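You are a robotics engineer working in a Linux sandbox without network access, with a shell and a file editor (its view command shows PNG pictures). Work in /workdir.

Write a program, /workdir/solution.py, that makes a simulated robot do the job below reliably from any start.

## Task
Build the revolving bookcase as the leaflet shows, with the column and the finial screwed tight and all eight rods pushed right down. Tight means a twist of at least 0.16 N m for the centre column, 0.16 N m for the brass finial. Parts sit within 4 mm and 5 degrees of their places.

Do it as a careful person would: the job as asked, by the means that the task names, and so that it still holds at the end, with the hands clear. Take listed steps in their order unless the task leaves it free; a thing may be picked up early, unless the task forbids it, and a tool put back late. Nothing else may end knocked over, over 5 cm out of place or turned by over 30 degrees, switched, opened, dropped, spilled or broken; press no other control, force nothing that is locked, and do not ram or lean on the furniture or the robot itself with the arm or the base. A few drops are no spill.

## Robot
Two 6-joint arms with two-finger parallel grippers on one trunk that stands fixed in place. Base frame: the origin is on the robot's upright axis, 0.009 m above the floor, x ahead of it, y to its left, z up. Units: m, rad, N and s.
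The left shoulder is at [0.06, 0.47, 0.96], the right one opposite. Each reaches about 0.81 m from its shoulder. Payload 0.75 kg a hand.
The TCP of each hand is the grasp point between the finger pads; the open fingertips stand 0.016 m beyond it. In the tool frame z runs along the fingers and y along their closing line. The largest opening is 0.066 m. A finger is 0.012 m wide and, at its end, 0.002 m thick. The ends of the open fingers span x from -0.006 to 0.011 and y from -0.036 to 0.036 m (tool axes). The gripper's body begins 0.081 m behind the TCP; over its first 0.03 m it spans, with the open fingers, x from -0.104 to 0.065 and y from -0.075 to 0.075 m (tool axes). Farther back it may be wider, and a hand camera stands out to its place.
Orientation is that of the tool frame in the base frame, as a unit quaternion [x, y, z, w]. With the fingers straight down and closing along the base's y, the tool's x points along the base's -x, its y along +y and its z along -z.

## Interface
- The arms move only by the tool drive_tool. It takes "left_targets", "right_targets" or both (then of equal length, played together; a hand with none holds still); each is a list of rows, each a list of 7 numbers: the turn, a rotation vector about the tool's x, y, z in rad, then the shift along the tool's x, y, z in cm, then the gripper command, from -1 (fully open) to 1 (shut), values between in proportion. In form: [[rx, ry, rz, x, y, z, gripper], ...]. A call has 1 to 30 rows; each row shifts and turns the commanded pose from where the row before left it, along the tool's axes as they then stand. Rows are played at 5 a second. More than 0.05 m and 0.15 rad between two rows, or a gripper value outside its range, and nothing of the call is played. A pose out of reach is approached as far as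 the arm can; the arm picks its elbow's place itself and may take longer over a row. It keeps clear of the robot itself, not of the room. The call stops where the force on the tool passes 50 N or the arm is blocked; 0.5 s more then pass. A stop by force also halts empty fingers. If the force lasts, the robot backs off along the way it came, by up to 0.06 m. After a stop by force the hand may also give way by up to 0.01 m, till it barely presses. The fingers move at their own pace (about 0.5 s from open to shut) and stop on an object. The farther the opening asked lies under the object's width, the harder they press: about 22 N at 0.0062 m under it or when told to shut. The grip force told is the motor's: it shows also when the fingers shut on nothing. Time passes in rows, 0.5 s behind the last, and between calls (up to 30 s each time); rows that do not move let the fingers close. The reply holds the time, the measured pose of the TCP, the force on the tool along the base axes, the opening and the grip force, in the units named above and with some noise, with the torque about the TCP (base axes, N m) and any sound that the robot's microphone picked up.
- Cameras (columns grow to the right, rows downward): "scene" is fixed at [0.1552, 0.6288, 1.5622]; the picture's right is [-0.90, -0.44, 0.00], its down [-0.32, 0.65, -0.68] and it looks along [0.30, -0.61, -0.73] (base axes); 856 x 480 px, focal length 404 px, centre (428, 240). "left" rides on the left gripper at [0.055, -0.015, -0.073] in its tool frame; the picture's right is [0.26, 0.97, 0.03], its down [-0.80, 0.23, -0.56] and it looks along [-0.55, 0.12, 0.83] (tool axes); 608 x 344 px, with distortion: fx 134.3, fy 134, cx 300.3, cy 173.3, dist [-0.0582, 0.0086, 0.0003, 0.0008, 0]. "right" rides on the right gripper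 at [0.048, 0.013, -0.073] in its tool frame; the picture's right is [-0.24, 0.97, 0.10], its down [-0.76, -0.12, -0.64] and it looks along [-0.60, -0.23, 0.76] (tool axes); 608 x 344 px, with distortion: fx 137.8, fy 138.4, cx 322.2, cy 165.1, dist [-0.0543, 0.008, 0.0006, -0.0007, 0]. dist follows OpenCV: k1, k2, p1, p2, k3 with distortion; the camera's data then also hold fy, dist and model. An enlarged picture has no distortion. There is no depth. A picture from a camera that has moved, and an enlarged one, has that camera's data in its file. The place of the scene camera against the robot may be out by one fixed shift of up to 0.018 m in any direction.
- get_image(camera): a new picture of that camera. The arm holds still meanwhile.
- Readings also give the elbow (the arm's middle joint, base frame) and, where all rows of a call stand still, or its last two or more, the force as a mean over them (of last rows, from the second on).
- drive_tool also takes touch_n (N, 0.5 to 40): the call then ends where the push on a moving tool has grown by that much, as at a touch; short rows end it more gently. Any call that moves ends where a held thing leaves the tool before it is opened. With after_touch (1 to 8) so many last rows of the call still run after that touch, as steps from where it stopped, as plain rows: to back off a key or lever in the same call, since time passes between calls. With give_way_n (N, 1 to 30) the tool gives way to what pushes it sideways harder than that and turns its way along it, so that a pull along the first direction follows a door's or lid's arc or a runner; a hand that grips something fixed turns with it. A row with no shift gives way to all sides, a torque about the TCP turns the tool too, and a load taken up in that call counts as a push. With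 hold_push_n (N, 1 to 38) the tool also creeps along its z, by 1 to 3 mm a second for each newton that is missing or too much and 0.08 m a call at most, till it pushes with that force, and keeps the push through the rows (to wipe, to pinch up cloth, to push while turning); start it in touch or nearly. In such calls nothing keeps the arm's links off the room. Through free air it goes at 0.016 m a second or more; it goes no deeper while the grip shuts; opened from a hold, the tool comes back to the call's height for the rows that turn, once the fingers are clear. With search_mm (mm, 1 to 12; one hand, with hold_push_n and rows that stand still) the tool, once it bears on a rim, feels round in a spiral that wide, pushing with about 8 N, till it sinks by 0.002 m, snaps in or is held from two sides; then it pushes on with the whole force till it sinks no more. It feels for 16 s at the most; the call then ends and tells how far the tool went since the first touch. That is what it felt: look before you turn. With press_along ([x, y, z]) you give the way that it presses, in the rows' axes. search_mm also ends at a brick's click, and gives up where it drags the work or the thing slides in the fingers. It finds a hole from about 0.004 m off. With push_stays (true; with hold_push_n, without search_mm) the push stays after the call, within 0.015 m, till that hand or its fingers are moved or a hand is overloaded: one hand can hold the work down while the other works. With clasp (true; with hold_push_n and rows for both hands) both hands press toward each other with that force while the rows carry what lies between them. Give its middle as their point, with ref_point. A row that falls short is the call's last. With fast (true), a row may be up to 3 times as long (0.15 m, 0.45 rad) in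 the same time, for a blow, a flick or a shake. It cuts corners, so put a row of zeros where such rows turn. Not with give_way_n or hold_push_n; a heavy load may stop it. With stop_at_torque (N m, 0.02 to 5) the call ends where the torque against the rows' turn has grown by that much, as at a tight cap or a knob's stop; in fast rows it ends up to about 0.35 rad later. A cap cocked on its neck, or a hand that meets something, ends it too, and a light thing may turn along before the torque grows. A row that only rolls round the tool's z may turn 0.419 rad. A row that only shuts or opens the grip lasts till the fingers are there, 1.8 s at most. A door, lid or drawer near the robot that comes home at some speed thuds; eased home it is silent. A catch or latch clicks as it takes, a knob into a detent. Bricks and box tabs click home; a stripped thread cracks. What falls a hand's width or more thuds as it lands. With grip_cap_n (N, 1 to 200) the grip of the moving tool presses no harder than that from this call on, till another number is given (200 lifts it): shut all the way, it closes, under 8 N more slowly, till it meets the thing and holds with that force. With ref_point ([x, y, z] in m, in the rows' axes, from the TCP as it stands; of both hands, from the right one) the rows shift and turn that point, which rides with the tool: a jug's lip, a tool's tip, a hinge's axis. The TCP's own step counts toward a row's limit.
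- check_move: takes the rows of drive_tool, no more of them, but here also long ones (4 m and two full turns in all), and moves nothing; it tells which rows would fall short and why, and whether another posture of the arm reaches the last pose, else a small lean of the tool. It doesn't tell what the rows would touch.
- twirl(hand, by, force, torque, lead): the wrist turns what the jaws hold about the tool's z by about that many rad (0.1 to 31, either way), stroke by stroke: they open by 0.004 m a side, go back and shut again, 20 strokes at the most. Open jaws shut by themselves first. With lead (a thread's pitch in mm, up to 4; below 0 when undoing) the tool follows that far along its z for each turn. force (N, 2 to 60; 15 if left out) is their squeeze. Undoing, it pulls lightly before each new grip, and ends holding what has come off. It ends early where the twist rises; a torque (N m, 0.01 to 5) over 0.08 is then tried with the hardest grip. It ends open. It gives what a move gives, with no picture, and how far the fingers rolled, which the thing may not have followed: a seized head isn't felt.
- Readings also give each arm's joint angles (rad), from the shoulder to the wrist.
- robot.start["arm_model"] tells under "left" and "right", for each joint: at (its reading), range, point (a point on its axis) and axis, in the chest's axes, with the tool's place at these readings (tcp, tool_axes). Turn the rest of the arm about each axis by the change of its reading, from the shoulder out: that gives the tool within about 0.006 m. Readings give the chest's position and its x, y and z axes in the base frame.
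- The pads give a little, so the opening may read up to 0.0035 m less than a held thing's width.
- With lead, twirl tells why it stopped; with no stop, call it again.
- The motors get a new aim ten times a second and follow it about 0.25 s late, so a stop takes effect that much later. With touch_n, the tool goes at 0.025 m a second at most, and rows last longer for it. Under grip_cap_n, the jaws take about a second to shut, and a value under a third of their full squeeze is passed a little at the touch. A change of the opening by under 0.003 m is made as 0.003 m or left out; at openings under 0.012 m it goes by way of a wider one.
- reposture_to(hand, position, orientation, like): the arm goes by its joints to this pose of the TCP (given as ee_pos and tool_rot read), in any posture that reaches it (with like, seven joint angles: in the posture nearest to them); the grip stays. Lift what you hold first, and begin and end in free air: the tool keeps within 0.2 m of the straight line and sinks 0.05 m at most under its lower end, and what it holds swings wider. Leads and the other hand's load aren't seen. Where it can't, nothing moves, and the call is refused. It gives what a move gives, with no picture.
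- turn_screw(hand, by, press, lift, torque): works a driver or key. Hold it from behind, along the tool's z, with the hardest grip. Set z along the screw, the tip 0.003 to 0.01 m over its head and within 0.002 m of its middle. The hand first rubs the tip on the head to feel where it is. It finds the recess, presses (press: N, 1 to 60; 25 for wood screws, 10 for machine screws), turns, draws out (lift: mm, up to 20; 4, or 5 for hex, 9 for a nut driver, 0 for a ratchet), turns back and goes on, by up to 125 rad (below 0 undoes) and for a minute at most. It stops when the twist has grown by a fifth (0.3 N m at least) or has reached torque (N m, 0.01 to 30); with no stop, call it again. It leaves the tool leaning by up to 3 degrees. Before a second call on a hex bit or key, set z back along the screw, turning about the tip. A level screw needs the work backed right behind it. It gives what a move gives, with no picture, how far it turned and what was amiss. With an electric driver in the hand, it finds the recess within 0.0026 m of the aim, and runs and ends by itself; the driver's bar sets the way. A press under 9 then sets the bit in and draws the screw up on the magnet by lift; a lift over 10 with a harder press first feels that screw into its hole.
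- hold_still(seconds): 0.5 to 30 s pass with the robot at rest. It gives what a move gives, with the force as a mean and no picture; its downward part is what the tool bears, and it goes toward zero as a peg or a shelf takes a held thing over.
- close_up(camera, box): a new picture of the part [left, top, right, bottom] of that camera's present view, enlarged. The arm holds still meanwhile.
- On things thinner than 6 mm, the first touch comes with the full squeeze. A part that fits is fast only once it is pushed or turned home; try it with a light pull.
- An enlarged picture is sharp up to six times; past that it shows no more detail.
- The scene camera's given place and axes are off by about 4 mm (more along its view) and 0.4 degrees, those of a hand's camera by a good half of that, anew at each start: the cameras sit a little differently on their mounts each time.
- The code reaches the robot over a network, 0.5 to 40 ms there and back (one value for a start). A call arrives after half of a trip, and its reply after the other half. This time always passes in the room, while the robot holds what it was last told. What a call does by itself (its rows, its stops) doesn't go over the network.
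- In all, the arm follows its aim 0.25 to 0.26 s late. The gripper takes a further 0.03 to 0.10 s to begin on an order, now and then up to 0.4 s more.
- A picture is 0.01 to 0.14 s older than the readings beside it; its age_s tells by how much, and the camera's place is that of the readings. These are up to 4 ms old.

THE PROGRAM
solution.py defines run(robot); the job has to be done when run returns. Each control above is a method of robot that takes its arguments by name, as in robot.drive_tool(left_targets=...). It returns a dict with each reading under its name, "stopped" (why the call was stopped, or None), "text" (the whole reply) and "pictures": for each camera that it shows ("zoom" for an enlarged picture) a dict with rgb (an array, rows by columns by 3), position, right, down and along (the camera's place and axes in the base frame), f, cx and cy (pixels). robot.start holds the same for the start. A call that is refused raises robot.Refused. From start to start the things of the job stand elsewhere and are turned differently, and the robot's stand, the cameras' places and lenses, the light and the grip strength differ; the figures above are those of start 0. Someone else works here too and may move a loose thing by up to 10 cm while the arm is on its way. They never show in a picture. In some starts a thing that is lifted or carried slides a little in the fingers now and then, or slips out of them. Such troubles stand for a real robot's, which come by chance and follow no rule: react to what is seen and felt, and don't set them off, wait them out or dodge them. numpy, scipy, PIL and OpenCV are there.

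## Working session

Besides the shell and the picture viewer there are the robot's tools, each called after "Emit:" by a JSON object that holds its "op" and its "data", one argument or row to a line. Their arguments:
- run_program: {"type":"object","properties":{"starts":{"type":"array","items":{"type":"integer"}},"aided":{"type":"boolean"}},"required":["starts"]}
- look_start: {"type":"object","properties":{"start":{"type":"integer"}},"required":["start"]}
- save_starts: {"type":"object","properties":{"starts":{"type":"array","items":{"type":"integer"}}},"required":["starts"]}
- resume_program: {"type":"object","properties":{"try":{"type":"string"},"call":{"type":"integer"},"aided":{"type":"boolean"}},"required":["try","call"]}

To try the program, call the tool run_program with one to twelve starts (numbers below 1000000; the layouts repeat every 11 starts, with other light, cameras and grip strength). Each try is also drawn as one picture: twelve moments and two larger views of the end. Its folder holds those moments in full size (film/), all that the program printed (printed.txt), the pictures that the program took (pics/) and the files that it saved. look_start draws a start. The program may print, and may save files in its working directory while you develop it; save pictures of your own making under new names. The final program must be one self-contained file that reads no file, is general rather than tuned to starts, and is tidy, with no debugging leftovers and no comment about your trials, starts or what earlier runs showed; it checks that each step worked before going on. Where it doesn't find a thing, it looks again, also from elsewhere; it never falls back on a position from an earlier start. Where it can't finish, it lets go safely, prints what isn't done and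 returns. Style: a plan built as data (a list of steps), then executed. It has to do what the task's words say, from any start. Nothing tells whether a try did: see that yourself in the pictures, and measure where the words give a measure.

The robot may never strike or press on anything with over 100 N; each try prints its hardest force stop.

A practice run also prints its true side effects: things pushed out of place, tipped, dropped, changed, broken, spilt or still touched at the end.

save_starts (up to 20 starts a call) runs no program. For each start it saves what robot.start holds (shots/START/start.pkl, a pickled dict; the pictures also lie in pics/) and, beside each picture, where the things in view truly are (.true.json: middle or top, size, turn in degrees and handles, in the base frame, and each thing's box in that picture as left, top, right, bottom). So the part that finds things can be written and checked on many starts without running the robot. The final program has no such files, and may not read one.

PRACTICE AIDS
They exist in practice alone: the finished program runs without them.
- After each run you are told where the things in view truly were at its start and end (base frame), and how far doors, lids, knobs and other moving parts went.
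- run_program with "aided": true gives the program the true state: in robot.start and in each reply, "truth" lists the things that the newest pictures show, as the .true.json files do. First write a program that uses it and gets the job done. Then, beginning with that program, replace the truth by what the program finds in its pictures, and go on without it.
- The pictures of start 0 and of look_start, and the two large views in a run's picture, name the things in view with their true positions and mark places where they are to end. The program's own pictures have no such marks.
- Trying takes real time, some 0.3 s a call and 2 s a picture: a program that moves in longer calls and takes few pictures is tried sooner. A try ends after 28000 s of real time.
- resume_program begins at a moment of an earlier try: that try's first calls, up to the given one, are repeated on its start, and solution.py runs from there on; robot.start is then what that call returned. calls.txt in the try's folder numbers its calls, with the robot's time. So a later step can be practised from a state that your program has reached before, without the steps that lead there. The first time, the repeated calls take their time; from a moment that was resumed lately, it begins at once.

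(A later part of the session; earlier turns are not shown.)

```bash
cd /workdir && cat src/h_hands.py
```

```text
# ---------------------------------------------------------------- taking, carrying and setting down

Handle = namedtuple("Handle", "spots pad opening leans cants", defaults=[(0,)])
Move = namedtuple("Move", "cost arm handle hold choice")

STANDING = {
    "foot": Handle([(0, 0, 48)], (2, 6), 44, range(0, 61, 10)),
    "ring": Handle([(0, 0, 6)], (3, 13), 64, range(-10, 31, 10)),
    "shelf": Handle([(0, 0, 25)], (3, 13), 64, range(-10, 51, 10)),
    "column": Handle([(0, 0, 114)], (1, 13), 62, range(-10, 51, 10)),
    "partition": Handle([(x, 0, 134) for x in (0, -22, 22, -44, 44)], (3, 13), 32, range(-70, 71, 10), range(-25, 26, 5)),
    "top": Handle([(0, 0, 17)], (3, 13), 64, range(-10, 41, 10)),
    "rod": Handle([(0, 0, 180)], (3, 13), 34, range(-30, 61, 10)),
    "finial": Handle([(0, 0, 7)], (1, 13), 54, range(-10, 31, 10)),
}
ACROSS = [side * lean for side in (1, -1) for lean in (45, 50, 60, 75, 90, 110, 130)]
LYING = {
    "ring": Handle([(0, 0, 8)], (3, 11), 64, ACROSS),
    "column": Handle([(0, 0, z) for z in (74, 40, 8, 117)], (3, 8), 52, ACROSS),
    "rod": Handle([(0, 0, z) for z in (179, 145, 110, 75, 40)], (3, 13.5), 24, ACROSS),
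    "finial": Handle([(0, 0, 8)], (3, 9), 48, ACROSS),
}
OUTER_END = Handle([(x, 0, z) for x in (-54, 54) for z in (60, 85)], (3, 13), 30, [*range(-90, -49, 10), *range(50, 91, 10)])
IN_GRIP = spread([1, 0.3, 1], [1.2, 2, 1])
SLIPPED = spread([2, 0.3, 3], [2, 6, 3])
SEATED = spread([0.3, 0.3, 0.7], [0.4, 0.4, 2])
DROPPED = spread([1.5, 1.5, 3], [3, 2, 1])
SHAKEN = spread([1.2, 0.7, 0.3], [3, 1, 0])
LOOSE = {
    ("shelf", "foot"): spread(0.3, [0.3, 0.3, 6]),
    ("top", "column"): spread(0.3, [0.2, 0.2, 6]),
    ("partition", "shelf"): spread([0.5, 0.5, 2], [3, 0.4, 0.2]),
    ("partition", "column"): spread([3, 0.7, 2.5], [3, 2, 0.4]),
    ("rod", "shelf"): spread([1, 1, 4], [1.5, 1.5, 0]),
}
STROKE, PITCH = 2.3, 1.4 * MM
TIGHT, AMPLE = 0.2, 0.075  # N m: the twist asked for plus the wrist's friction, and the excess over it to be gathered


def lies(part, frame):
    return part.kind in LYING and tilt(frame) > 1


def holds_on(part, frame, liking=None, handle=None):
    """The handle of a part that rests at a frame, the tool poses on it in the part's frame, and what each costs."""
    lying = lies(part, frame)
    handle = handle or (LYING if lying else STANDING)[part.kind]
    spins = bearing(-frame[2, :3]) + np.arange(-24, 25, 8) * DEG if lying else [0, np.pi] if part.kind == "partition" else SPINS
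    spot, spin, lean, cant = (grid.ravel() for grid in np.meshgrid(
        range(len(handle.spots)), spins, np.array(handle.leans) * DEG, np.array(handle.cants) * DEG))
    axes = rotations(2, spin + np.pi * (lying & (lean < 0))) @ rotations(1, -lean) @ rotations(0, cant) @ POINTING_DOWN
    spots = np.array(handle.spots)[spot] * part.size * MM
    cost = 0.8 * lean ** 2 + 30 * cant ** 2 + 10 * (axes[:, :, 1] @ frame[2, :3]) ** 2 + 600 * spots[:, 0] ** 2 + lying * np.sqrt(spot)
    return handle, pose(spots - axes @ pad(handle), axes), cost + (liking(axes) if liking else 0)


def squeezed(holds, handle):
    """The holds once the part is free, and the fingers have pressed it nearly square with them."""
    cant = np.arcsin(holds[..., 1, 2] * holds[..., 1, 1].round()) * (len(handle.cants) > 1)
    return holds @ pose(pad(handle), rotations(0, cant - np.clip(cant, -5 * DEG, 5 * DEG))) @ pose(-pad(handle))


def plumb(axes):
    """Allows only holds along the part's axis."""
    return np.where(axes[:, 2, 2] < -0.999, 0, np.inf)


def leverage(arm, tools):
    """A cost for tool poses so far out that the shoulder can hardly raise a board there."""
    return 3 * ramp(away(tools[:, :3, 3] - 0.13 * tools[:, :3, 2], arm.shoulder), 0.48, 0.56) ** 2


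def pad(handle):
    return MM * np.array([handle.pad[0], 0, handle.pad[1]])


def tool_for(part, frame, shift=np.zeros(3)):
    """The tool pose that has the held part at a frame."""
    return shifted(frame, shift) @ inverse(part.offset)


def in_holder(part):
    return getattr(part.parent, "kind", None) in HOLDERS


def headroom(part, handle):
    """How far over its hold the hand is clear of a part, or the part clear of its holder."""
    return max(50 * MM, part.corners()[:, 2].max() - part.at(handle.spots[0])[2] + 20 * MM)


class Hands:
    """Picks parts up, carries them and lowers them into place."""

    def __init__(self, scene):
        self.scene, self.belief, self.pilot = scene, scene.belief, Pilot(scene)
        self.focus, self.posts, self.origin, self.girth, self.lost = None, {}, None, 0.0, None
        self.fumbled = []

    def effort(self, arm, tools, rise):
        cost = 0.5 * sum(awkwardness(arm.linkage.solve(shifted(tools, height * EZ))) for height in (0, rise))
        return np.where(tools[..., 2, 3] - HAND_LENGTH * tools[..., 2, 2] > self.scene.height + 60 * MM, cost, np.inf)

    def crowded(self, arm, tools, cost, rise, part, handle):
        """The costs of the cheapest tool poses, raised where the hand has little room; infinite for the rest."""
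        order = np.argsort(cost)[:min(500, np.isfinite(cost).sum())]
        out = np.full(len(cost), np.inf)
        if len(order):
            room = np.min([self.pilot.elbow_room(arm, arm.linkage.solve(shifted(tools[order], height * EZ)), handle.opening * MM, part)
                           for height in (4 * MM, rise / 2, rise)], axis=0)
            out[order] = np.where(room > 7 * MM, cost[order] + ramp(room, 25 * MM, 7 * MM) ** 2, np.inf)
        return out

    def grips(self, arm, part, liking=None):
        """The handle of a part, the holds on it that an arm can take, and what each costs."""
        handle, holds, cost = holds_on(part, part.frame, liking)
        picks, lift = part.frame @ holds, headroom(part, handle)
        for tool in self.fumbled:
            cost = cost + ramp(np.linalg.norm((picks - tool) * [1, 1, 1, 20], axis=(1, 2)), 1.2, 0)
        cost = self.crowded(arm, picks, cost + self.effort(arm, picks, lift), lift, part, handle)
        return handle, holds[np.isfinite(cost)], cost[np.isfinite(cost)]

    def plan(self, part, goals, rise, liking=None, extra=0.0, manner=None):
        """The best way to carry a part to one of the goal frames, or None.

        Costs come from the liking for each hold, the extra for each goal and the manner of each last tool pose."""
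        moves = []
        for arm in self.scene.arms:
            handle, holds, cost = self.grips(arm, part, liking)
            if len(holds) and len(goals):
                places = (goals[:, None] @ squeezed(holds, handle)).reshape(-1, 4, 4)
                total = np.add.outer(np.broadcast_to(extra, len(goals)), cost).ravel() + self.effort(arm, places, rise)
                total = self.crowded(arm, places, total + (manner(arm, places) if manner else 0), rise, part, handle)
                choice, hold = divmod(int(total.argmin()), len(holds))
                moves.append(Move(total.min(), arm, handle, holds[hold], choice))
        return min((move for move in moves if np.isfinite(move.cost)), key=lambda move: move.cost, default=None)

    def onward(self, part, stops, goals, rise, liking):
        """For each frame where the part might be stood on its way, the least cost of going on from there."""
        if not (len(stops) and len(goals)):
            return np.full(len(stops), np.inf)
        _, holds, cost = holds_on(part, stops[0], liking)
        return np.min([(self.effort(arm, stops[:, None] @ holds, 80 * MM) + cost
                        + self.effort(arm, goals[:, None] @ holds, rise).min(0)).min(1) for arm in self.scene.arms], axis=0)

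    def employ(self, arm):
        """Gives the table to one arm, while the other watches the focus; with none, both park."""
        focus = arm and self.focus
        for other in self.scene.arms:
            if other is not arm and self.posts.get(other.name, other) is not focus:
                self.posts.pop(other.name, None)
                if focus is None or other.load:
                    self.pilot.park(other)
                else:
                    self.pilot.watch(other, *focus)
                self.posts[other.name] = focus
        self.posts.pop(arm and arm.name, None)

    def leeway(self, part):
        """What may have moved when a part is not where it was."""
        for arm in self.scene.arms:
            if part is arm.load:
                return part, SLIPPED, arm.tool.frame @ pose(14 * MM * EZ)
        if in_holder(part):
            return part.parent, 0.25 * SLID, part.parent.frame
        while part.parent is not self.scene.table:
            if (part.kind, part.parent.kind) in LOOSE:
                return part, LOOSE[part.kind, part.parent.kind], part.frame
            part = part.parent
        return part, SLID, pose(part.ball()[0])

    def shows(self, camera, part):
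        """Updates a part from a new picture; tells whether it was there."""
        return (self.scene.look(camera, part, self.leeway(part)) or 0) >= TRUSTED

    def sees(self, part, *cameras):
        """Updates a part from the first camera that shows it, beginning with the given ones; tells whether one did."""
        cameras = dict.fromkeys((*cameras, self.scene.camera, *(arm.camera for arm in self.scene.arms)))
        return any(self.shows(camera, part) for camera in cameras)

    def confirm(self, part, *cameras):
        if not self.sees(part, *cameras):
            raise Setback(f"the {part.kind} is not where it was")

    def outlooks(self, part):
        """Cameras to look at a part with: as they stand, and then those of hands that are brought up to it."""
        arms = sorted(self.scene.arms, key=lambda arm: away(part.place, arm.shoulder))
        yield from (arms[0].camera, self.scene.camera, arms[1].camera)
        for arm in arms * 2:
            with contextlib.suppress(Setback):
                self.employ(arm)
                self.pilot.inspect(arm, part, *[(0.22, 0.4), (0.4, 1.45)] * (part.kind == "partition"))
                yield arm.camera

    def examine(self, part):
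        """Confirms a part, if need be by going to look at it."""
        if not any(self.shows(camera, part) for camera in self.outlooks(part)):
            raise Setback(f"the {part.kind} is not where it was")

    def gauge(self, part, *cameras):
        """Measures how a part sits, from as many places as it takes, beginning with the given cameras."""
        if part.parent is not self.scene.table:
            self.belief.loosen(*self.leeway(part))
        sightings = 0
        for camera in itertools.chain(cameras, self.outlooks(part)):
            sightings += self.shows(camera, part) and camera not in cameras
            spots = part.at(STANDING[part.kind].spots)
            if any(max(self.belief.doubt(part, other, spot)[:3].max() for spot in spots) < 1.5 * MM for other in (part.parent, camera)):
                return
        if sightings < 3:
            raise Setback(f"the pictures do not show how the {part.kind} sits")

    def seize(self, part, move, lift=None):
        """Comes down on a part with a look at each stage, and shuts the fingers on it. A hold that fails is shunned after."""
        arm, handle = move.arm, move.handle
        self.fumbled.append(part.frame @ move.hold)
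        self.employ(arm)
        arm.opening, lift = handle.opening * MM, lift or headroom(part, handle)
        self.pilot.travel(arm, shifted(part.frame @ move.hold, lift * EZ))
        for height, tolerance in ((0.7 * lift, 4 * MM), (4 * MM, 2.5 * MM)):
            self.confirm(part, arm.camera)
            arm.settle(shifted(part.frame @ move.hold, height * EZ), tolerance)
        self.confirm(part, arm.camera)
        self.pinch(part, arm, handle, apply(part.frame @ move.hold, pad(handle)))
        self.fumbled.pop()

    def pinch(self, part, arm, handle, spot):
        arm.trim(Node(pose(pad(handle)), arm.tool), spot, tolerance=0.7 * MM)
        arm.jaws(0)
        across = arm.tool.frame[:3, 1]
        girth = 2 * (0.1 - cast_rays(spot - 0.1 * across, across[None], [part])[0][0])
        if not -min(5 * MM, 0.65 * girth) < arm.width - girth < 3 * MM:
            arm.jaws(handle.opening * MM)
            raise Setback(f"the fingers missed the {part.kind}")
        self.girth = arm.width

    def take(self, part, move):
        arm, lift = move.arm, headroom(part, move.handle)
        self.seize(part, move)
        spot = apply(part.frame @ move.hold, pad(move.handle))
        across = arm.tool.frame[:3, 1]
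        centred = shifted(part.frame, across * (across @ (arm.tool.place - spot)))
        self.origin = Node(part.offset, part.parent), move
        self.scene.put(part, arm.tool, centred, IN_GRIP, arm.tool.frame @ pose(pad(move.handle)))
        arm.load = part
        arm.settle(self.pilot.above(arm, lift), 4 * MM)
        righting = inverse(squeezed(move.hold, move.handle)) @ move.hold
        part.offset = righting @ part.offset
        self.belief.loosen(part, np.r_[np.zeros(3), 0.4 * turn_of(righting[:3, :3])], arm.tool.frame @ pose(pad(move.handle)))
        self.sight(arm)

    def drag(self, part, move, shift):
        """Slides a seized part over the table. The more it has to be led, the more of its weight the hand takes."""
        arm, lead, done = move.arm, np.zeros(3), np.zeros(3)
        start, origin = arm.tool.frame, part.frame
        for _ in range(20):
            stage = done + unit(shift - done) * min(norm(shift - done), 25 * MM)
            goal = arm.linkage.solve(shifted(start, stage + lead + (2 * MM + 0.25 * norm(lead)) * EZ))
            if norm(shift - done) < 4 * MM or norm(lead) > 45 * MM or not np.isfinite(goal).all():
                break
            arm.send([goal + np.sign(goal - arm.joints - SHOULDER) * PLAY] * 2, 4 * MM)
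            done = level(arm.tool.place - start[:3, 3])
            lead += 0.6 * (stage - done)
            self.scene.rest(part, shifted(origin, done), spread([5, 5, 0.1], 0))
        self.let_go(arm, move.handle, 70 * MM)
        self.confirm(part, arm.camera)

    def let_go(self, arm, handle, rise):
        arm.load = None
        arm.ease()
        arm.jaws(handle.opening * MM)
        arm.glide(self.pilot.above(arm, rise))

    def slipped(self, arm):
        """Whether the fingers have closed much further than on the part as it was taken."""
        return arm.width < max(self.girth - 9 * MM, self.girth / 2)

    def sight(self, arm, host=None):
        """Updates the part in the hand, and the part that is to take it, from every camera that looks their way."""
        scene, part, leeway = self.scene, arm.load, self.leeway(arm.load)
        if self.slipped(arm):
            raise Setback(f"the {part.kind} has slipped")
        self.belief.loosen(part, 0.1 * SLIPPED, leeway[2])
        cameras = [arm.camera, scene.camera] + [scene.other(arm).camera] * bool(self.focus)
        # Too little shows of the foot or the column to tell from it that the whole bookcase has slid.
        play = host and host.kind not in ("foot", "column") and self.leeway(host)
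        if host and max(scene.look(camera, host, play) or 0 for camera in cameras) < TRUSTED:
            self.review(arm)
        for slip in (SLIPPED, 2.5 * SLIPPED):
            shares = {scene.look(camera, part, (part, slip, leeway[2])) for camera in cameras} - {None}
            if not shares or max(shares) >= TRUSTED:
                return
        if max(shares) < DOUBTFUL:
            raise Setback(f"the {part.kind} is not as it was in the fingers")

    def bring(self, arm, goal, depth, aside=np.zeros(3)):
        """Carries the part in the hand to where it begins to enter the goal node, the given depth over it."""
        self.pilot.travel(arm, tool_for(arm.load, goal.frame, aside + (depth + 22 * MM) * EZ))
        self.sight(arm, goal.parent)
        arm.settle(tool_for(arm.load, goal.frame, aside + (depth + 14 * MM) * EZ), 3 * MM, arm.load)

    def shortfall(self, arm, goal):
        """Eases off after a descent, and tells how far over its goal the part in the hand came to a stop."""
        lowest = arm.joints
        arm.ease()
        self.sight(arm)
        return (arm.linkage.forward(lowest) @ arm.load.offset)[2, 3] - goal.place[2]

    def lower(self, arm, goal, depth, slack=2.5 * MM, lenience=0.0):
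        """Feeds the part in the hand down to the goal node. Where it catches or twists, it is lifted a little and aimed anew."""
        part, height = arm.load, depth
        for attempt in range(12):
            nudge = 0.5 * MM * np.sqrt(max(attempt - 1, 0)) * heading(2.4 * attempt)
            arm.settle(tool_for(part, goal.frame, nudge + (height + 6 * MM) * EZ), 2 * MM, part)
            self.sight(arm, goal.parent)
            arm.trim(part, goal.place + nudge + height * EZ, 6 * MM)
            if min(height, depth) < 11 * MM:
                arm.sink(tool_for(part, goal.frame, -2 * MM * EZ), 5.0, swinging=True)
            elif arm.sink(tool_for(part, goal.frame, (height - 2.5 * MM) * EZ), 6.0, swinging=True):
                arm.sink(tool_for(part, goal.frame, nudge - 2 * MM * EZ))
            height = self.shortfall(arm, goal)
            if height < slack + attempt * lenience and (abs(wrap(part.yaw - goal.yaw)) < 4 * DEG or part.kind != "top"):
                return
            if attempt % 3 == 2:
                self.review(arm)
        raise Setback(f"the {part.kind} does not go down")

    def plunge(self, arm, goal, depth):
        """Runs a rod that is through the top board down into the shelf.

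        The board holds its neck, so the wrist aims its tip; after a miss, to one side and the other of the hole as seen."""
        rod, misses, neck = arm.load, 0, pose(0.16 * EZ)
        for attempt in range(14):
            sway = turn(arm.tool.frame[:3, 1] @ goal.frame[:3, :3] * (-1) ** misses * (misses // 2) * DEG)
            aim = Node(neck @ pose(axes=sway) @ inverse(neck), goal)
            mouth = arm.linkage.solve(tool_for(rod, aim.frame, depth * EZ))
            arm.settle(arm.linkage.forward(mouth + SHOULDER * 5 * MM / arm.levers[2, 1]), 1.5 * MM, rod)
            self.sight(arm, goal.parent)
            way = arm.linkage.jacobian(arm.joints, rod.place)[:3, 1]
            if away(rod.place + way * (aim.place[2] + depth - rod.place[2]) / way[2], aim.place) < (2 + 0.1 * attempt) * MM:
                arm.sink(tool_for(rod, aim.frame, -2 * MM * EZ), 5.0, swinging=True)
                if self.shortfall(arm, goal) < 4 * MM:
                    return
                misses += 1
        raise Setback("the rod does not find its hole in the shelf")

    def release(self, move, goal, rise):
        """Lets go of a part that has been lowered to its goal, once the hand no longer holds it askew."""
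        arm, part = move.arm, move.arm.load
        self.square(arm, move.handle, tool_for(part, goal.frame))
        self.scene.put(part, goal.parent, goal.frame, SEATED)
        self.let_go(arm, move.handle, rise)
        self.review(arm)

    def seat(self, move, goal, depth, slack=2.5 * MM):
        self.bring(move.arm, goal, depth)
        self.lower(move.arm, goal, depth, slack)
        self.release(move, goal, depth + 15 * MM)

    def square(self, arm, handle, tool):
        """Shifts the pads, at their present height, to where the given tool pose has them."""
        pads = Node(pose(pad(handle)), arm.tool)
        arm.trim(pads, pads.place + level(apply(tool, pad(handle)) - pads.place), tolerance=0.7 * MM)

    def regoal(self, arm, goals, rise, liking):
        """The move that takes the part in the hand, as it is now held, to the nearest goal within reach; else None."""
        move, tools = self.origin[1], tool_for(arm.load, goals)
        cost = self.effort(arm, tools, rise) + 5 * np.linalg.norm(tools - arm.tool.frame, axis=(1, 2))
        cost += liking(move.hold[None, :3, :3]) if liking else 0
        return move._replace(choice=cost.argmin()) if np.isfinite(cost).any() else None

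    def put_back(self):
        """Returns the part in the hand to where it was taken from."""
        home, move = self.origin
        if home.parent is self.scene.table:
            self.set_down(move, home.frame)
        else:
            self.seat(move, home, 32 * MM, 10 * MM)

    def put_down(self):
        """Lowers the part in the hand onto whatever is below it, and lets go."""
        move = self.origin[1]
        move.arm.sink(shifted(move.arm.tool.frame, (self.scene.height - move.arm.tool.place[2]) * EZ), 5.0)
        self.let_go(move.arm, move.handle, 50 * MM)

    def disengage(self, arm):
        """After a setback: draws the hand up, and opens it unless it still carries a part that would fall.

        A part that hangs by its tip is first lowered to where it stood."""
        part = arm.load
        arm.ease()
        if part:
            home, move = self.origin
            threaded = home.parent is self.scene.the("top") and part.place[2] < home.place[2] + 30 * MM
            if self.slipped(arm) and arm.width > 5 * MM and home.parent is self.scene.table:
                with contextlib.suppress(Setback):
                    self.pilot.travel(arm, shifted(home.frame @ move.hold, 60 * MM * EZ))
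                    arm.sink(home.frame @ move.hold, 5.0)
            if threaded or self.slipped(arm):
                arm.load, self.lost = None, (home if threaded else part).place
                self.scene.put(part, home.parent, home.frame, spread([2, 2, 0.5], [1, 1, 2]))
        if not arm.load:
            arm.jaws(max(arm.opening, min(arm.width + 22 * MM, WIDEST)))
        arm.glide(self.pilot.above(arm, 15 * MM if arm.load else 50 * MM))

    def review(self, arm):
        """Looks how far the bookcase slid, and its boards turned, under the hand."""
        scene = self.scene
        self.belief.loosen(scene.the("foot"), 0.1 * SLID)
        for part in self.boards or [scene.the("foot")]:
            self.belief.loosen(part, spread(0, [0, 0, 1.5]))
            views = [scene.view(camera, part.corners(), 30 * MM) for camera in (scene.camera, scene.other(arm).camera)]
            if max(scene.observe(view, part, self.leeway(part)) or 0 for view in views) < TRUSTED:
                self.reacquire(part, views)

    def reacquire(self, board, views):
        """Finds a board of the bookcase that has turned or slid a long way."""
        start, slid = board.offset, self.leeway(self.scene.the("foot"))
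        self.belief.loosen(board, spread(0, [0, 0, 5]))
        for angle in sorted(np.arange(-40, 41, 10) * DEG, key=abs):
            board.offset = start @ upright(np.zeros(3), angle)
            if any((self.scene.observe(view, board, slid) or 0) >= TRUSTED for view in views):
                return
        board.offset = start

    def wind(self, arm, force=0.0, excess=0.0):
        """Turns the gripped part clockwise for one stroke, or until it is tight; adds up the twist read in excess of tight."""
        while arm.joints[5] < STROKE - 0.1 and excess < AMPLE:
            arm.press(force, min(0.4 if excess else 0.77, STROKE - arm.joints[5]))
            excess += max(arm.torque[2] - TIGHT, 0)
        return excess

    def start_thread(self, arm, goal):
        """Sets the part in the hand on its thread and gives it a first turn, until it withstands a light pull."""
        part = arm.load
        goal.offset = goal.offset @ upright(np.zeros(3), arm.linkage.solve(tool_for(part, goal.frame))[5] + STROKE)
        for _ in range(4):
            self.bring(arm, goal, 5 * MM)
            self.lower(arm, goal, 5 * MM, 2 * MM, lenience=0.3 * MM)
            self.wind(arm, 5.0)
            height = arm.tool.place[2]
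            arm.press(-6.0)
            if arm.tool.place[2] < height + 3 * MM:
                return
            arm.glide(self.pilot.above(arm, 15 * MM))
        raise Setback(f"the {part.kind} does not catch the thread")

    def tighten(self, part, move):
        """Screws a part down, stroke by stroke, with the open fingers already around it."""
        arm, handle, excess = move.arm, move.handle, 0.0
        for _ in range(13):
            arm.follow(np.linspace(arm.joints, np.r_[arm.joints[:5], -STROKE], 4)[1:])
            self.belief.loosen(part, spread([0, 0, 0.5], 0))
            self.review(arm)
            self.confirm(part, self.scene.other(arm).camera, arm.camera)
            spot, axes = part.at(handle.spots[0]), swing(arm.tool.axis, -EZ) @ arm.tool.frame[:3, :3]
            arm.settle(pose(spot - axes @ pad(handle) + 2 * MM * EZ, axes), 2.5 * MM)
            self.pinch(part, arm, handle, spot)
            excess = self.wind(arm, excess=excess)
            part.offset = shifted(part.offset, -PITCH * (arm.joints[5] + STROKE) / (2 * np.pi) * EZ)
            self.let_go(arm, handle, 5 * MM if excess < AMPLE else headroom(part, handle))
            if excess >= AMPLE:
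                return
        raise Setback(f"the {part.kind} does not get tight")

    def revolve(self, parts, angle):
        """Turns the bookcase on its foot by one of the given parts."""
        hub, stages = pose(self.scene.the("foot").place), 1 + int(abs(angle) / (31 * DEG))
        arc = hub @ pose(axes=rotations(2, np.linspace(0, angle, 15 * stages + 1))) @ inverse(hub)
        choices = []
        for part, arm in itertools.product(parts, self.scene.arms):
            outward = unit(level(part.place - hub[:3, 3])) @ part.frame[:3, :3]
            handle, holds, cost = self.grips(arm, part, lambda axes: 3 * (axes[:, :, 1] @ outward) ** 2 + 300 * axes[:, 2, 1] ** 2)
            cost = cost + self.effort(arm, arc[::5, None] @ part.frame @ holds, 50 * MM).max(0) - 25 * holds[:, :3, 3] @ outward
            choices += [(Move(cost[k], arm, handle, holds[k], 0), part) for k in np.flatnonzero(np.isfinite(cost))]
        if not choices:
            raise Setback("nothing by which to turn the bookcase is within reach")
        move, part = min(choices, key=lambda choice: choice[0].cost)
        self.seize(part, move)
        for stage in np.split(move.arm.linkage.solve(arc[1:] @ move.arm.tool.frame), stages):
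            move.arm.follow(stage, 0.3)
            self.spin(angle / stages)
        self.review(move.arm)
        self.square(move.arm, move.handle, part.frame @ move.hold)
        self.let_go(move.arm, move.handle, 40 * MM)
        self.review(move.arm)

    def flank(self, part):
        """The best way to come from the side at where a partition's outer end belongs."""
        frame, moves = upright(part.place, part.yaw), []
        handle, holds, liking = holds_on(part, frame, handle=OUTER_END)
        for arm in self.scene.arms:
            cost = liking
            for tools in frame @ holds @ pose(np.outer([0, -60 * MM], EZ))[:, None]:
                cost = self.crowded(arm, tools, cost + self.effort(arm, tools, 0), 0, part, handle)
            moves.append(Move(cost.min(), arm, handle, holds[cost.argmin()], 0))
        return min(moves, key=lambda move: move.cost)

    def right(self, part):
        """Stands a leaning partition up, by shutting the fingers where its outer end belongs."""
        cost, arm, handle, hold, _ = self.flank(part)
        if not np.isfinite(cost):
            raise Setback("the leaning partition is out of reach")
        self.employ(arm)
        arm.opening = handle.opening * MM
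        self.pilot.travel(arm, upright(part.place, part.yaw) @ hold @ pose(-60 * MM * EZ))
        part.offset = upright(part.offset[:3, 3], bearing(part.offset[:, 0]))
        self.confirm(part.parent, arm.camera)
        for back in (22 * MM, 0):
            arm.settle(part.frame @ hold @ pose(-back * EZ), 1.5 * MM)
        self.pinch(part, arm, handle, apply(part.frame @ hold, pad(handle)))
        self.let_go(arm, handle, 60 * MM)
        self.review(arm)

    @property
    def boards(self):
        """The boards that are on the bookcase's axis."""
        return [board for board in map(self.scene.the, ("shelf", "top")) if board.parent in self.scene.parts]

    def spin(self, angle):
        for board in self.boards:
            board.offset = board.offset @ upright(np.zeros(3), angle)

    def present(self, levers, angles, planner):
        """Revolves the bookcase, by one of the levers, to the angle at which the planner finds the best move."""
        def cost_after(angle):
            self.spin(angle)
            move = planner()
            self.spin(-angle)
            return min(move.cost if move else 99, 99) + 0.3 * abs(angle) + 0.15 * bool(angle)

        best = min(angles, key=cost_after)
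        count = int(np.ceil(abs(best) / (91 * DEG)))
        for _ in range(count):
            self.revolve(levers, best / count)

    def set_down(self, move, goal):
        """Stands the part in the hand on the table, and lets go once the table bears it."""
        arm, part = move.arm, move.arm.load
        self.pilot.travel(arm, tool_for(part, goal, 35 * MM * EZ))
        self.sight(arm)
        arm.settle(tool_for(part, goal, 8 * MM * EZ), 3 * MM, part)
        if arm.sink(tool_for(part, goal, -10 * MM * EZ), 5.0):
            raise Setback(f"nothing bears the {part.kind} here")
        self.scene.rest(part, pose(part.place, goal[:3, :3]), spread([2, 2, 0.1], [0, 0, 2]))
        self.let_go(arm, move.handle, headroom(part, move.handle))
        self.confirm(part, arm.camera)
```

```bash
cd /workdir && cat src/f_scene.py src/g_plan.py
```

```text
# ---------------------------------------------------------------- what is where

WORK_AREA = np.array([[0.19, -0.66], [0.71, 0.58]])
FINE_GRID = np.stack(np.meshgrid(np.arange(0.17, 0.72, 0.004), np.arange(-0.8, 0.8, 0.004), [0]), -1)[:, :, 0]
SLID = spread([12, 12, 0.3], [0, 0, 6])
SYMMETRY = {"shelf": 90, "top": 90, "rack": 180, "stand": 180, "partition": 180}
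TUMBLES = {"ring": (30, (25, 90)), "finial": (20, (25, 90, 115)), "column": (12, (45, 70, 90, 110, 135)),
           "rod": (4, (40, 70, 89, 110, 140)), "partition": (10, range(0, 91, 15)),
           "shelf": (10, (10, 20, 30, 45, 60)), "top": (10, (10, 20, 30, 45, 60))}


def stance_of(part, axes):
    """The frame with the given axes at which a part has its middle over the origin and its lowest point level with it."""
    turned = part.twin(pose(axes=axes))
    return pose(-level(turned.ball()[0]) - turned.corners()[:, 2].min() * EZ, axes)


def stances(part, fallen):
    """The ways a part may rest. One that has fallen may also lie or lean: its tumbles are a step of yaw and some tilts."""
    step, tilts = TUMBLES[part.kind] if fallen else (12, [90] * (part.kind == "column"))
    sides = [0, 90] if part.kind == "partition" else [0]
    yaws = range(0, SYMMETRY.get(part.kind, part.kind != "rod"), 10)
    angles = {*itertools.product(yaws, [0], [0]), *itertools.product(range(0, 360, step), tilts, sides)}
    return [stance_of(part, axes) for axes in Rotation.from_euler("ZXY", sorted(angles), degrees=True).as_matrix()]


def grown(mask, cells):
    return cv2.dilate(mask.astype(np.uint8), cv2.getStructuringElement(cv2.MORPH_ELLIPSE, (2 * cells + 1,) * 2)) > 0


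def within(outline):
    """The cells of the fine grid that lie among some points."""
    hull = ConvexHull(outline[:, :2]).equations
    return (FINE_GRID[..., :2] @ hull[:, :2].T + hull[:, 2]).max(-1) < 0


class Scene:
    """The estimate of the arms, the cameras and the parts, and the ways of looking at them."""

    def __init__(self, robot):
        self.robot, self.belief, self.parts = robot, Belief(), []
        self.arms = [Arm(robot, name, self.belief) for name in ("left", "right")]
        picture = robot.start["pictures"]["scene"]
        self.camera = self.belief.add(Camera("scene", picture, picture_frame(picture)), spread(10, 0.4))
        self.table = self.belief.add(Node(pose([0, 0, 0.738])), spread([0, 0, 8], 0))
        self.plinth, self.mapped = Body("plinth"), np.zeros(FINE_GRID.shape[:2], bool)

    @property
    def height(self):
        return self.table.place[2]

    def other(self, arm):
        return self.arms[arm is self.arms[0]]

    def every(self, kind):
        return [part for part in self.parts if part.kind == kind]

    def the(self, kind):
        return self.every(kind)[0]

    def put(self, part, parent, frame, deviations, about=None):
        part.size = self.belief.size
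        self.belief.put(part, parent, frame, deviations, about)
        if part not in self.parts:
            self.parts.append(part)

    def rest(self, part, frame, deviations):
        """Notes that a part rests on the table."""
        corners = part.twin(frame).corners()
        self.put(part, self.table, shifted(frame, (self.height - corners[:, 2].min()) * EZ), deviations, pose(corners.mean(0)))

    def screens(self, camera, *without):
        """All that may stand between a camera and a part."""
        robot = [body for arm in self.arms for body in arm.bodies()[:3 if camera is arm.camera else None]]
        return [part for part in self.parts if part not in without] + robot + [self.plinth]

    def view(self, camera, points, margin=10 * MM):
        """A close-up of some points, or None if they are out of the camera's sight."""
        box = camera.box(points, margin)
        if box is None:
            return None
        try:
            picture = self.robot.close_up(camera=camera.name, box=box)["pictures"]["zoom"]
        except self.robot.Refused:
            return None
        for arm in self.arms:
            if camera is arm.camera:
                arm.read_pose(picture_frame(picture) @ inverse(arm.mount))
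        return View(picture, camera)

    def fit(self, view, part):
        return Fit(view, part, self.screens(view.camera, part), self.belief.sighting(part, view.camera)[1])

    def observe(self, view, part, leeway=None):
        """Updates a part from a view, and returns the share of its edges that were found; None if it is hidden.

        The leeway (node, deviations, frame) tells what may have moved if the part is not where it was."""
        fit, before = view and self.fit(view, part), self.belief.covariance.copy()
        if not fit or fit.count < 14:
            return None
        if leeway and (fit.support < 0.75 or fit.surprise > 5):
            self.belief.loosen(*leeway)
            wider = self.fit(view, part)
            margin = max(0.12, 12 / max(wider.count, 1)) if fit.surprise < 5 else -0.02
            if wider.count >= 14 and wider.support > max(fit.support + margin, TRUSTED):
                fit = wider
            if not (fit is wider and fit.sound):
                self.belief.covariance = before
        if not fit.sound:
            return min(fit.support, TRUSTED - 0.01) if fit.count >= 30 else None
        self.belief.absorb(fit)
        return fit.support

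    def look(self, camera, part, leeway=None):
        doubt = self.belief.doubt(part, camera, part.place)[:3].max()
        return self.observe(self.view(camera, part.corners(), 15 * MM + 2.5 * doubt), part, leeway)

    def tiles(self, camera, area=WORK_AREA):
        """Close-ups that cover an area, each with the middles of the cells that it shows."""
        counts = np.ceil(np.ptp(area, axis=0) / 0.262).astype(int)
        xs, ys = (low + (np.arange(count) + 0.5) * (high - low) / count for low, high, count in zip(*area, counts))
        rows = [np.array([[x, y, self.height] for x in xs]) for y in ys]
        corners = np.array([[x, y, z] for x in (-0.15, 0.15) for y in (-0.22, 0.22) for z in (0, 0.12)])
        views = [(self.view(camera, (cells[:, None] + corners).reshape(-1, 3)), cells) for cells in rows]
        return [(view, cells) for view, cells in views if view]

    def resting_places(self, cell, step, supports):
        """A grid of points on the table around the middle of a cell, and on top of the supports there."""
        ticks, sky = np.arange(-0.135, 0.135, step), cell + 50 * EZ
        spots = cell + np.stack(np.meshgrid(ticks, ticks, [0]), -1).reshape(-1, 3)
        rise = 50 - cast_rays(sky, unit(spots - sky), supports)[0]
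        return np.r_[spots, spots[rise > 0] + np.outer(rise[rise > 0], EZ)]

    def unease(self, body, others):
        """From 0 up, how far a body cuts into the table or the others, or lacks their support under its middle."""
        points = skin_of(body, body.frame)
        clear = np.minimum(gaps(points[:, None], 0, others), points[:, 2] - self.height)
        props = (points[clear < max(clear.min(), 0) + 12 * MM] - body.ball()[0]) @ ANY_TURN[:, :3, 0].T
        return ramp(abs(clear.min() - 2.5 * MM), 6.5 * MM, 14.5 * MM) + ramp(-props.max(0).min(), 20 * MM, 50 * MM)

    def search(self, sought, tiles, without, fallen=False):
        """The fits of a body that rests anywhere in the tiles, each borne out by a close-up; the likeliest comes first."""
        step = np.clip(0.07 * sought.ball()[1], 3 * MM, {"stand": 6, "rod": 4}.get(sought.kind, 10) * MM)
        supports = [part for part in self.parts + [self.plinth] if fallen and part not in without]
        growth = 0.008 + np.sqrt(self.belief.covariance[0, 0])
        bodies, hits = [sought.twin(stance) for stance in stances(sought, fallen)], []
        for view, cells in tiles:
            sweep = Sweep(view, self.screens(view.camera, *without))
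            for spots in (self.resting_places(cell, step, supports) for cell in cells):
                hits += [(*sweep.best(body, spots, step), view) for body in bodies]

        def refit(view, frame, reach, sway):
            part = sought.twin(frame)
            root = np.diag(np.r_[np.zeros(6), growth])
            play = spread(reach + 2, sway) if fallen else spread([reach, reach, 0.5], [0, 0, 5])
            root[:6, :6] = twists(pose(part.ball()[0]), part.place) * play
            return Fit(view, part, self.screens(view.camera, *without), root @ root.T)

        def merit(fit):
            return fit.support - (0.3 * self.unease(fit.found, supports) if fallen else 0)

        hits.sort(key=lambda hit: -hit[0])
        rough = [(score, refit(view, frame, step / MM, 5)) for score, frame, view in hits[:30 if fallen else 10]]
        rough = [fit for score, fit in sorted(rough, key=lambda pair: -pair[0] - merit(pair[1])) if fit.count >= 20]
        close = []
        for fit in rough[:10 if fallen else 5]:
            if merit(fit) > max(0.35, merit(rough[0]) - 0.2) and all(norm(fit.found.place - c.body.place) > 0.012 for c in close):
                view = self.view(fit.view.camera, fit.found.corners(), 15 * MM)
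                rivals = [rival.found.frame for rival in (rough if fallen else [fit]) if norm(rival.found.place - fit.found.place) < 0.012]
                close += [max((refit(view, frame, reach, reach) for frame in rivals for reach in (1, 3, 5)), key=merit)] if view else []
        return sorted((fit for fit in close if fit.support > FOUND and fit.count >= 30), key=merit, reverse=True)

    def map_table(self, camera):
        """Maps what a camera shows of the plain and unbroken surface on which the parts lie."""
        grid, eye = FINE_GRID + self.height * EZ, camera.place
        view = self.view(camera, grid.reshape(-1, 3)[::37])
        tone = np.stack(tones(cv2.GaussianBlur(view.sample(view.project(grid)), (0, 0), 0.8)), -1)
        amid, shown = within(np.concatenate([part.corners() for part in self.parts])), view.shows(view.project(grid))
        hidden = grown(np.isfinite(cast_rays(eye, unit(grid - eye).reshape(-1, 3), self.screens(camera))[0]).reshape(amid.shape), 3)
        if not (amid & shown & ~hidden).any():
            return
        plain = (np.abs(tone - np.median(tone[amid & shown & ~hidden], 0)) < [0.6, 0.1, 0.12]).all(-1) & shown
        smooth = (cv2.morphologyEx(tone, cv2.MORPH_GRADIENT, np.ones((3, 3))) < [0.13, 0.05, 0.06]).all(-1)
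        patches = cv2.connectedComponents((~grown(hidden | ~plain | ~smooth, 2)).astype(np.uint8), connectivity=4)[1]
        wide = np.isin(patches, patches[~grown(patches == 0, 9)])
        surface = grown(np.isin(patches, patches[~grown(~amid, 5) | grown(amid, 14) & wide]) & (patches > 0), 2)
        self.mapped |= within(grid[surface | amid]) & (surface | amid | plain & ~hidden | grown(hidden, 2) & grown(amid, 8))

    def free_stops(self, part, axes=np.eye(3)):
        """Frames at which a part can rest on the mapped table, clear of the others, with the given axes turned any way."""
        surface, gap = np.uint8(~grown(~self.mapped, 2)), (15 if part.kind in ("shelf", "top") else 37) * MM
        others, stops = [other for other in self.parts if other is not part], []
        for stance in ANY_TURN @ stance_of(part, axes):
            points = skin_of(part, stance)
            shadow = cv2.fillConvexPoly(np.zeros((91, 91), np.uint8), cv2.convexHull(np.int32(45.5 + points[:, :2] / 0.004)), 1)
            inside = cv2.erode(surface, shadow, borderValue=0) & (FINE_GRID[..., 0] + points[:, 0].min() - gap > 0.185)
            spots = FINE_GRID[::5, ::5][inside[::5, ::5] > 0] + self.height * EZ
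            stops.append(shifted(stance, spots[gaps(spots[:, None] + points, 0, others) > gap]))
        return np.concatenate(stops)


# ---------------------------------------------------------------- getting around things

def awkwardness(joints):
    """A cost for rows of joints: infinite out of range, high near the limits."""
    room = np.nan_to_num(np.minimum(joints - JOINT_RANGE[0], JOINT_RANGE[1] - joints), nan=-1)
    joints = np.nan_to_num(joints)
    cost = (ramp(room, np.array([0.3, 0.15, 0.45, 0.6, 0.4, 0.15]) + [0, 0, 0, 0, -0.2, 0.3], 0) ** 2).sum(-1)
    return np.where((room < 0).any(-1), np.inf, cost + 0.15 * joints[..., 3] ** 2 + 0.04 * joints[..., 5] ** 2)


class Pilot:
    """Finds free poses and paths for the arms."""

    def __init__(self, scene):
        self.scene, self.random = scene, np.random.default_rng(1)

    def room(self, points, radii, *without):
        """The least gap between each row of spheres and the table, the platform and the parts."""
        others = [part for part in self.scene.parts if part not in without] + [self.scene.plinth]
        return np.minimum(gaps(points, radii, others), (points[..., 2] - radii).min(1) - self.scene.height)

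    def clearance(self, arm, joints, opening):
        """The least gap between the arm, with what it holds, and anything else, for each row of joints."""
        points, radii = arm.balls(joints, opening)
        if arm.load:
            tool, cargo = arm.linkage.forward(joints), skin_of(arm.load, arm.load.offset)
            points = np.concatenate([points, np.einsum("nij,mj->nmi", tool[:, :3, :3], cargo) + tool[:, None, :3, 3]], 1)
            radii = np.r_[radii, np.zeros(len(cargo))]
        other = self.scene.other(arm)
        tips = (np.linalg.norm(points - apply(other.tool.frame, -0.03 * EZ), axis=-1) - radii).min(1) - 0.065
        return np.min([tips, gaps(points, radii, other.bodies()[2:]), self.room(points, radii, arm.load)], axis=0)

    def elbow_room(self, arm, joints, opening, part):
        """The least gap for an arm whose fingers are around a part and may come close to its neighbours."""
        points, radii = arm.balls(joints, opening)
        fingers = np.arange(len(radii)) < 2 * len(FINGER_BALLS)
        return np.minimum(gaps(points[:, ~fingers], radii[~fingers], [part]), self.room(points, radii - 6 * MM * fingers, part))

    def path(self, arm, goal, detours):
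        """Joints along a path round the shoulder. Each detour is a share of the way, a height, a pull inward and a lean."""
        start, last = arm.tool.frame, arm.linkage.solve(goal)
        first, final = ((bearing(f[:3, 3] - arm.shoulder), norm((f[:3, 3] - arm.shoulder)[:2]), f[2, 3]) for f in (start, goal))
        rough = (last - arm.joints) @ [1, 0, 0, 0, 0, -1]
        twist = rough + wrap(twist_of(goal[:3, :3] @ start[:3, :3].T) - rough)
        tipping = turn_of(turn(-twist * EZ) @ goal[:3, :3] @ start[:3, :3].T)
        knots = np.array([(first[0] + share * (final[0] - first[0]), first[1] + share * (final[1] - first[1]) - pull, height, share, lean)
                          for share, height, pull, lean in [(0, first[2], 0, 0), *detours, (1, final[2], 0, 0)]])
        weights = [max(first[1], final[1]), 1, 1, 0.25 * np.hypot(twist, norm(tipping)), 0.25]
        rows = np.concatenate([np.linspace(a, b, int(np.ceil(norm((b - a) * weights) / 0.018)) + 1)[1:]
                               for a, b in zip(knots, knots[1:])] + [knots[-1:]])
        angle, radius, height, share, lean = rows.T
        outward, tipped = rotations(2, angle), Rotation.from_rotvec(np.outer(share, tipping)).as_matrix()
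        axes = outward @ rotations(1, -lean) @ rotations(2, share * twist - angle) @ tipped
        return arm.linkage.solve(pose(level(arm.shoulder) + radius[:, None] * outward[..., 0] + np.outer(height, EZ), axes @ start[:3, :3]))

    def travel(self, arm, goal, margin=25 * MM):
        """Takes the tool, and what it holds, to a pose by a free path."""
        opening = max(arm.width, arm.opening)
        ends = np.array([arm.joints, arm.linkage.solve(goal)])
        if not np.isfinite(ends).all():
            raise Setback("a pose is out of reach")
        tight = self.clearance(arm, ends, opening)
        low, high = np.minimum(JOINT_RANGE[0], ends.min(0) - 0.01), np.maximum(JOINT_RANGE[1], ends.max(0) + 0.01)
        best, least = None, np.inf
        for path in self.routes(arm, goal):
            if ((path > low) & (path < high)).all() and np.abs(np.diff(np.r_[ends[:1], path], axis=0)).max() < 0.25:
                hand = arm.balls(np.r_[ends, path], opening)[0]
                away = np.linalg.norm(hand[2:, None] - hand[:2], axis=-1).mean(-1)
                wanted = np.minimum((tight - 2 * MM + 0.2 * away).min(1), margin)
                short = (wanted - self.clearance(arm, path, opening)).max()
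                if short < least:
                    best, least = path, short
                if short <= 0:
                    break
        if least > 0.6 * margin:
            raise Setback("no free path")
        arm.follow(best, 0.9, 40 * MM)

    def routes(self, arm, goal):
        """Paths to a pose, the plainest first. Boards are kept level."""
        heights, ends = (arm.tool.place[2], goal[2, 3]), np.array([arm.joints, arm.linkage.solve(goal)])
        most_lean = 0 if arm.load and arm.load.kind in ("shelf", "top") else 0.6
        yield self.path(arm, goal, [])
        for rise, pull in itertools.product(np.arange(0, 0.21, 0.04), (0, 0.06, 0.12)):
            yield self.path(arm, goal, [(share, max(heights) + rise, pull, 0) for share in (0, 1)])
        for count in range(500):
            shares = np.sort(np.clip(self.random.uniform([-0.2, 0, 0.7], [0.3, 1, 1.2]), 0, 1))
            rise, pull, lean = self.random.random((3, 1)) * self.random.uniform(0.2, 1, (3, 3)) * [[0.35], [0.3], [most_lean]]
            yield self.path(arm, goal, list(zip(shares, np.interp(shares, (0, 1), heights) + rise, pull - 0.04, lean)))
            if most_lean and (count > 150 or not arm.load):
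                knots, wander = ends[[0, 0, 1, 1]], ([-0.3, -0.9, -0.5, -0.3, -0.5, -0.3], [0.3, 0, 0.7, 0.3, 0.5, 0.3])
                knots[1:3] += self.random.random() * self.random.uniform(*wander, (2, 6))
                yield np.concatenate([np.linspace(a, b, 2 + int(norm((b - a) * [30, 30, 25, 12, 12, 8])))[1:]
                                      for a, b in zip(knots, knots[1:])])

    def above(self, arm, rise):
        """The tool's pose raised by so much; also drawn back, where empty fingers reach in from the side or the reach calls for it."""
        tool = arm.tool.frame
        sideways = bool(tool[2, 2] > -0.7 and not arm.load)
        ways = [(0.7, 0, 1)] * sideways + [*itertools.product((1, 0.7, 0.4), (0, 8 * MM), (0, 0.7)), (0, 0, 0)]
        goals = shifted(tool, np.array(ways) @ [rise * EZ, unit(level(arm.shoulder - tool[:3, 3])), -rise * level(tool[:3, 2])])
        return goals[np.argmax(np.r_[np.isfinite(awkwardness(arm.linkage.solve(goals[:-1]))), True])]

    def park(self, arm):
        """Draws the arm in over the robot's platform, where it hides least from the scene camera."""
        scene = self.scene
        spots = np.array([[x, y, scene.height] for x in (0.24, 0.34, 0.5) for y in np.arange(-0.55, 0.5, 0.05)])
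        angles = -arm.side * np.array([85, 100, 115, 130]) * DEG
        goals = pose(arm.shoulder + 0.24 * rotations(2, angles)[..., 0] + 0.06 * EZ, attitude(angles))
        self.travel(arm, goals[np.argmin(self.hiding(arm, arm.linkage.solve(goals), spots) + 0.03 * np.abs(angles))])

    def hiding(self, arm, joints, spots):
        """The share of the spots that each row of joints hides from the scene camera."""
        points, radii = arm.balls(joints, WIDEST)
        eye = self.scene.camera.place
        along = (points - eye) @ unit(spots - eye).T
        return (((points - eye) ** 2).sum(-1)[..., None] - along ** 2 < (radii[:, None] + 0.01) ** 2).any(1).mean(1)

    def gaze_poses(self, arm, point, distances, leans, rolls=(-0.6, 0.6)):
        """Random tool poses from which the hand's camera sees a point past the fingers, and their joints."""
        towards = bearing(point - arm.shoulder) + self.random.uniform(-1.1, 1.1, 1500)
        distance, lean, roll = (self.random.uniform(*span, 1500) for span in (distances, leans, rolls))
        axes = attitude(towards, lean, roll)
        goals = pose(point - distance[:, None] * (axes @ arm.gaze) - axes @ arm.mount[:3, 3], axes)
        joints = arm.linkage.solve(goals)
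        usable = np.isfinite(awkwardness(joints)) & (np.linalg.norm(goals[:, :2, 3] - arm.shoulder[:2], axis=1) > 0.2)
        return goals[usable], joints[usable]

    def face(self, arm, points, goals, joints, cost, without=(), margin=35 * MM):
        """Goes to the cheapest of the poses that is free and shows the points."""
        screens = [part for part in self.scene.parts if part not in without]
        screens += [self.scene.plinth] + [body for other in self.scene.arms if other is not arm for body in other.bodies()]
        eyes = (goals @ arm.mount)[:, :3, 3]
        blind = [cast_rays(point, unit(eyes - point), screens)[0] < np.linalg.norm(eyes - point, axis=1) for point in points]
        order = np.argsort(cost + awkwardness(joints) + 6 * np.mean(blind, axis=0))[:150]
        for index in order[self.clearance(arm, joints[order], WIDEST) > margin][:3]:
            try:
                arm.opening = WIDEST
                return self.travel(arm, goals[index], max(25 * MM, 0.7 * margin))
            except Setback as setback:
                if "path" not in str(setback):
                    raise
        raise Setback("no place to look from")

    def inspect(self, arm, part, distances=(0.18, 0.3), leans=(0.1, 0.9), rolls=(-0.6, 0.6), margin=35 * MM):
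        goals, joints = self.gaze_poses(arm, part.ball()[0], distances, leans, rolls)
        self.face(arm, part.corners()[::3], goals, joints, self.random.random(len(goals)), [part], margin)

    def watch(self, arm, points, without, berth):
        """Stands back by a berth on the arm's own side, with the points in sight of both its camera and the scene camera."""
        middle = points.mean(0)
        goals, joints = self.gaze_poses(arm, middle, (0.32, 0.56), (0.6, 1.45))
        aside = arm.side * (goals[:, 1, 3] - middle[1])
        around = np.concatenate([points + 0.06 * heading(angle) for angle in (0, 2, 4)])
        cost = 2 * self.hiding(arm, joints, around) + 40 * np.maximum(berth - aside, 0) + away(goals[:, :3, 3], middle) + 2 * goals[:, 2, 3]
        self.face(arm, points, goals, joints, cost, without, 50 * MM)

    def overlook(self, arm, spot):
        goals, joints = self.gaze_poses(arm, spot, (0.36, 0.46), (0, 0.8))
        self.face(arm, spot[None], goals, joints, -10 * goals[:, 2, 3])
```

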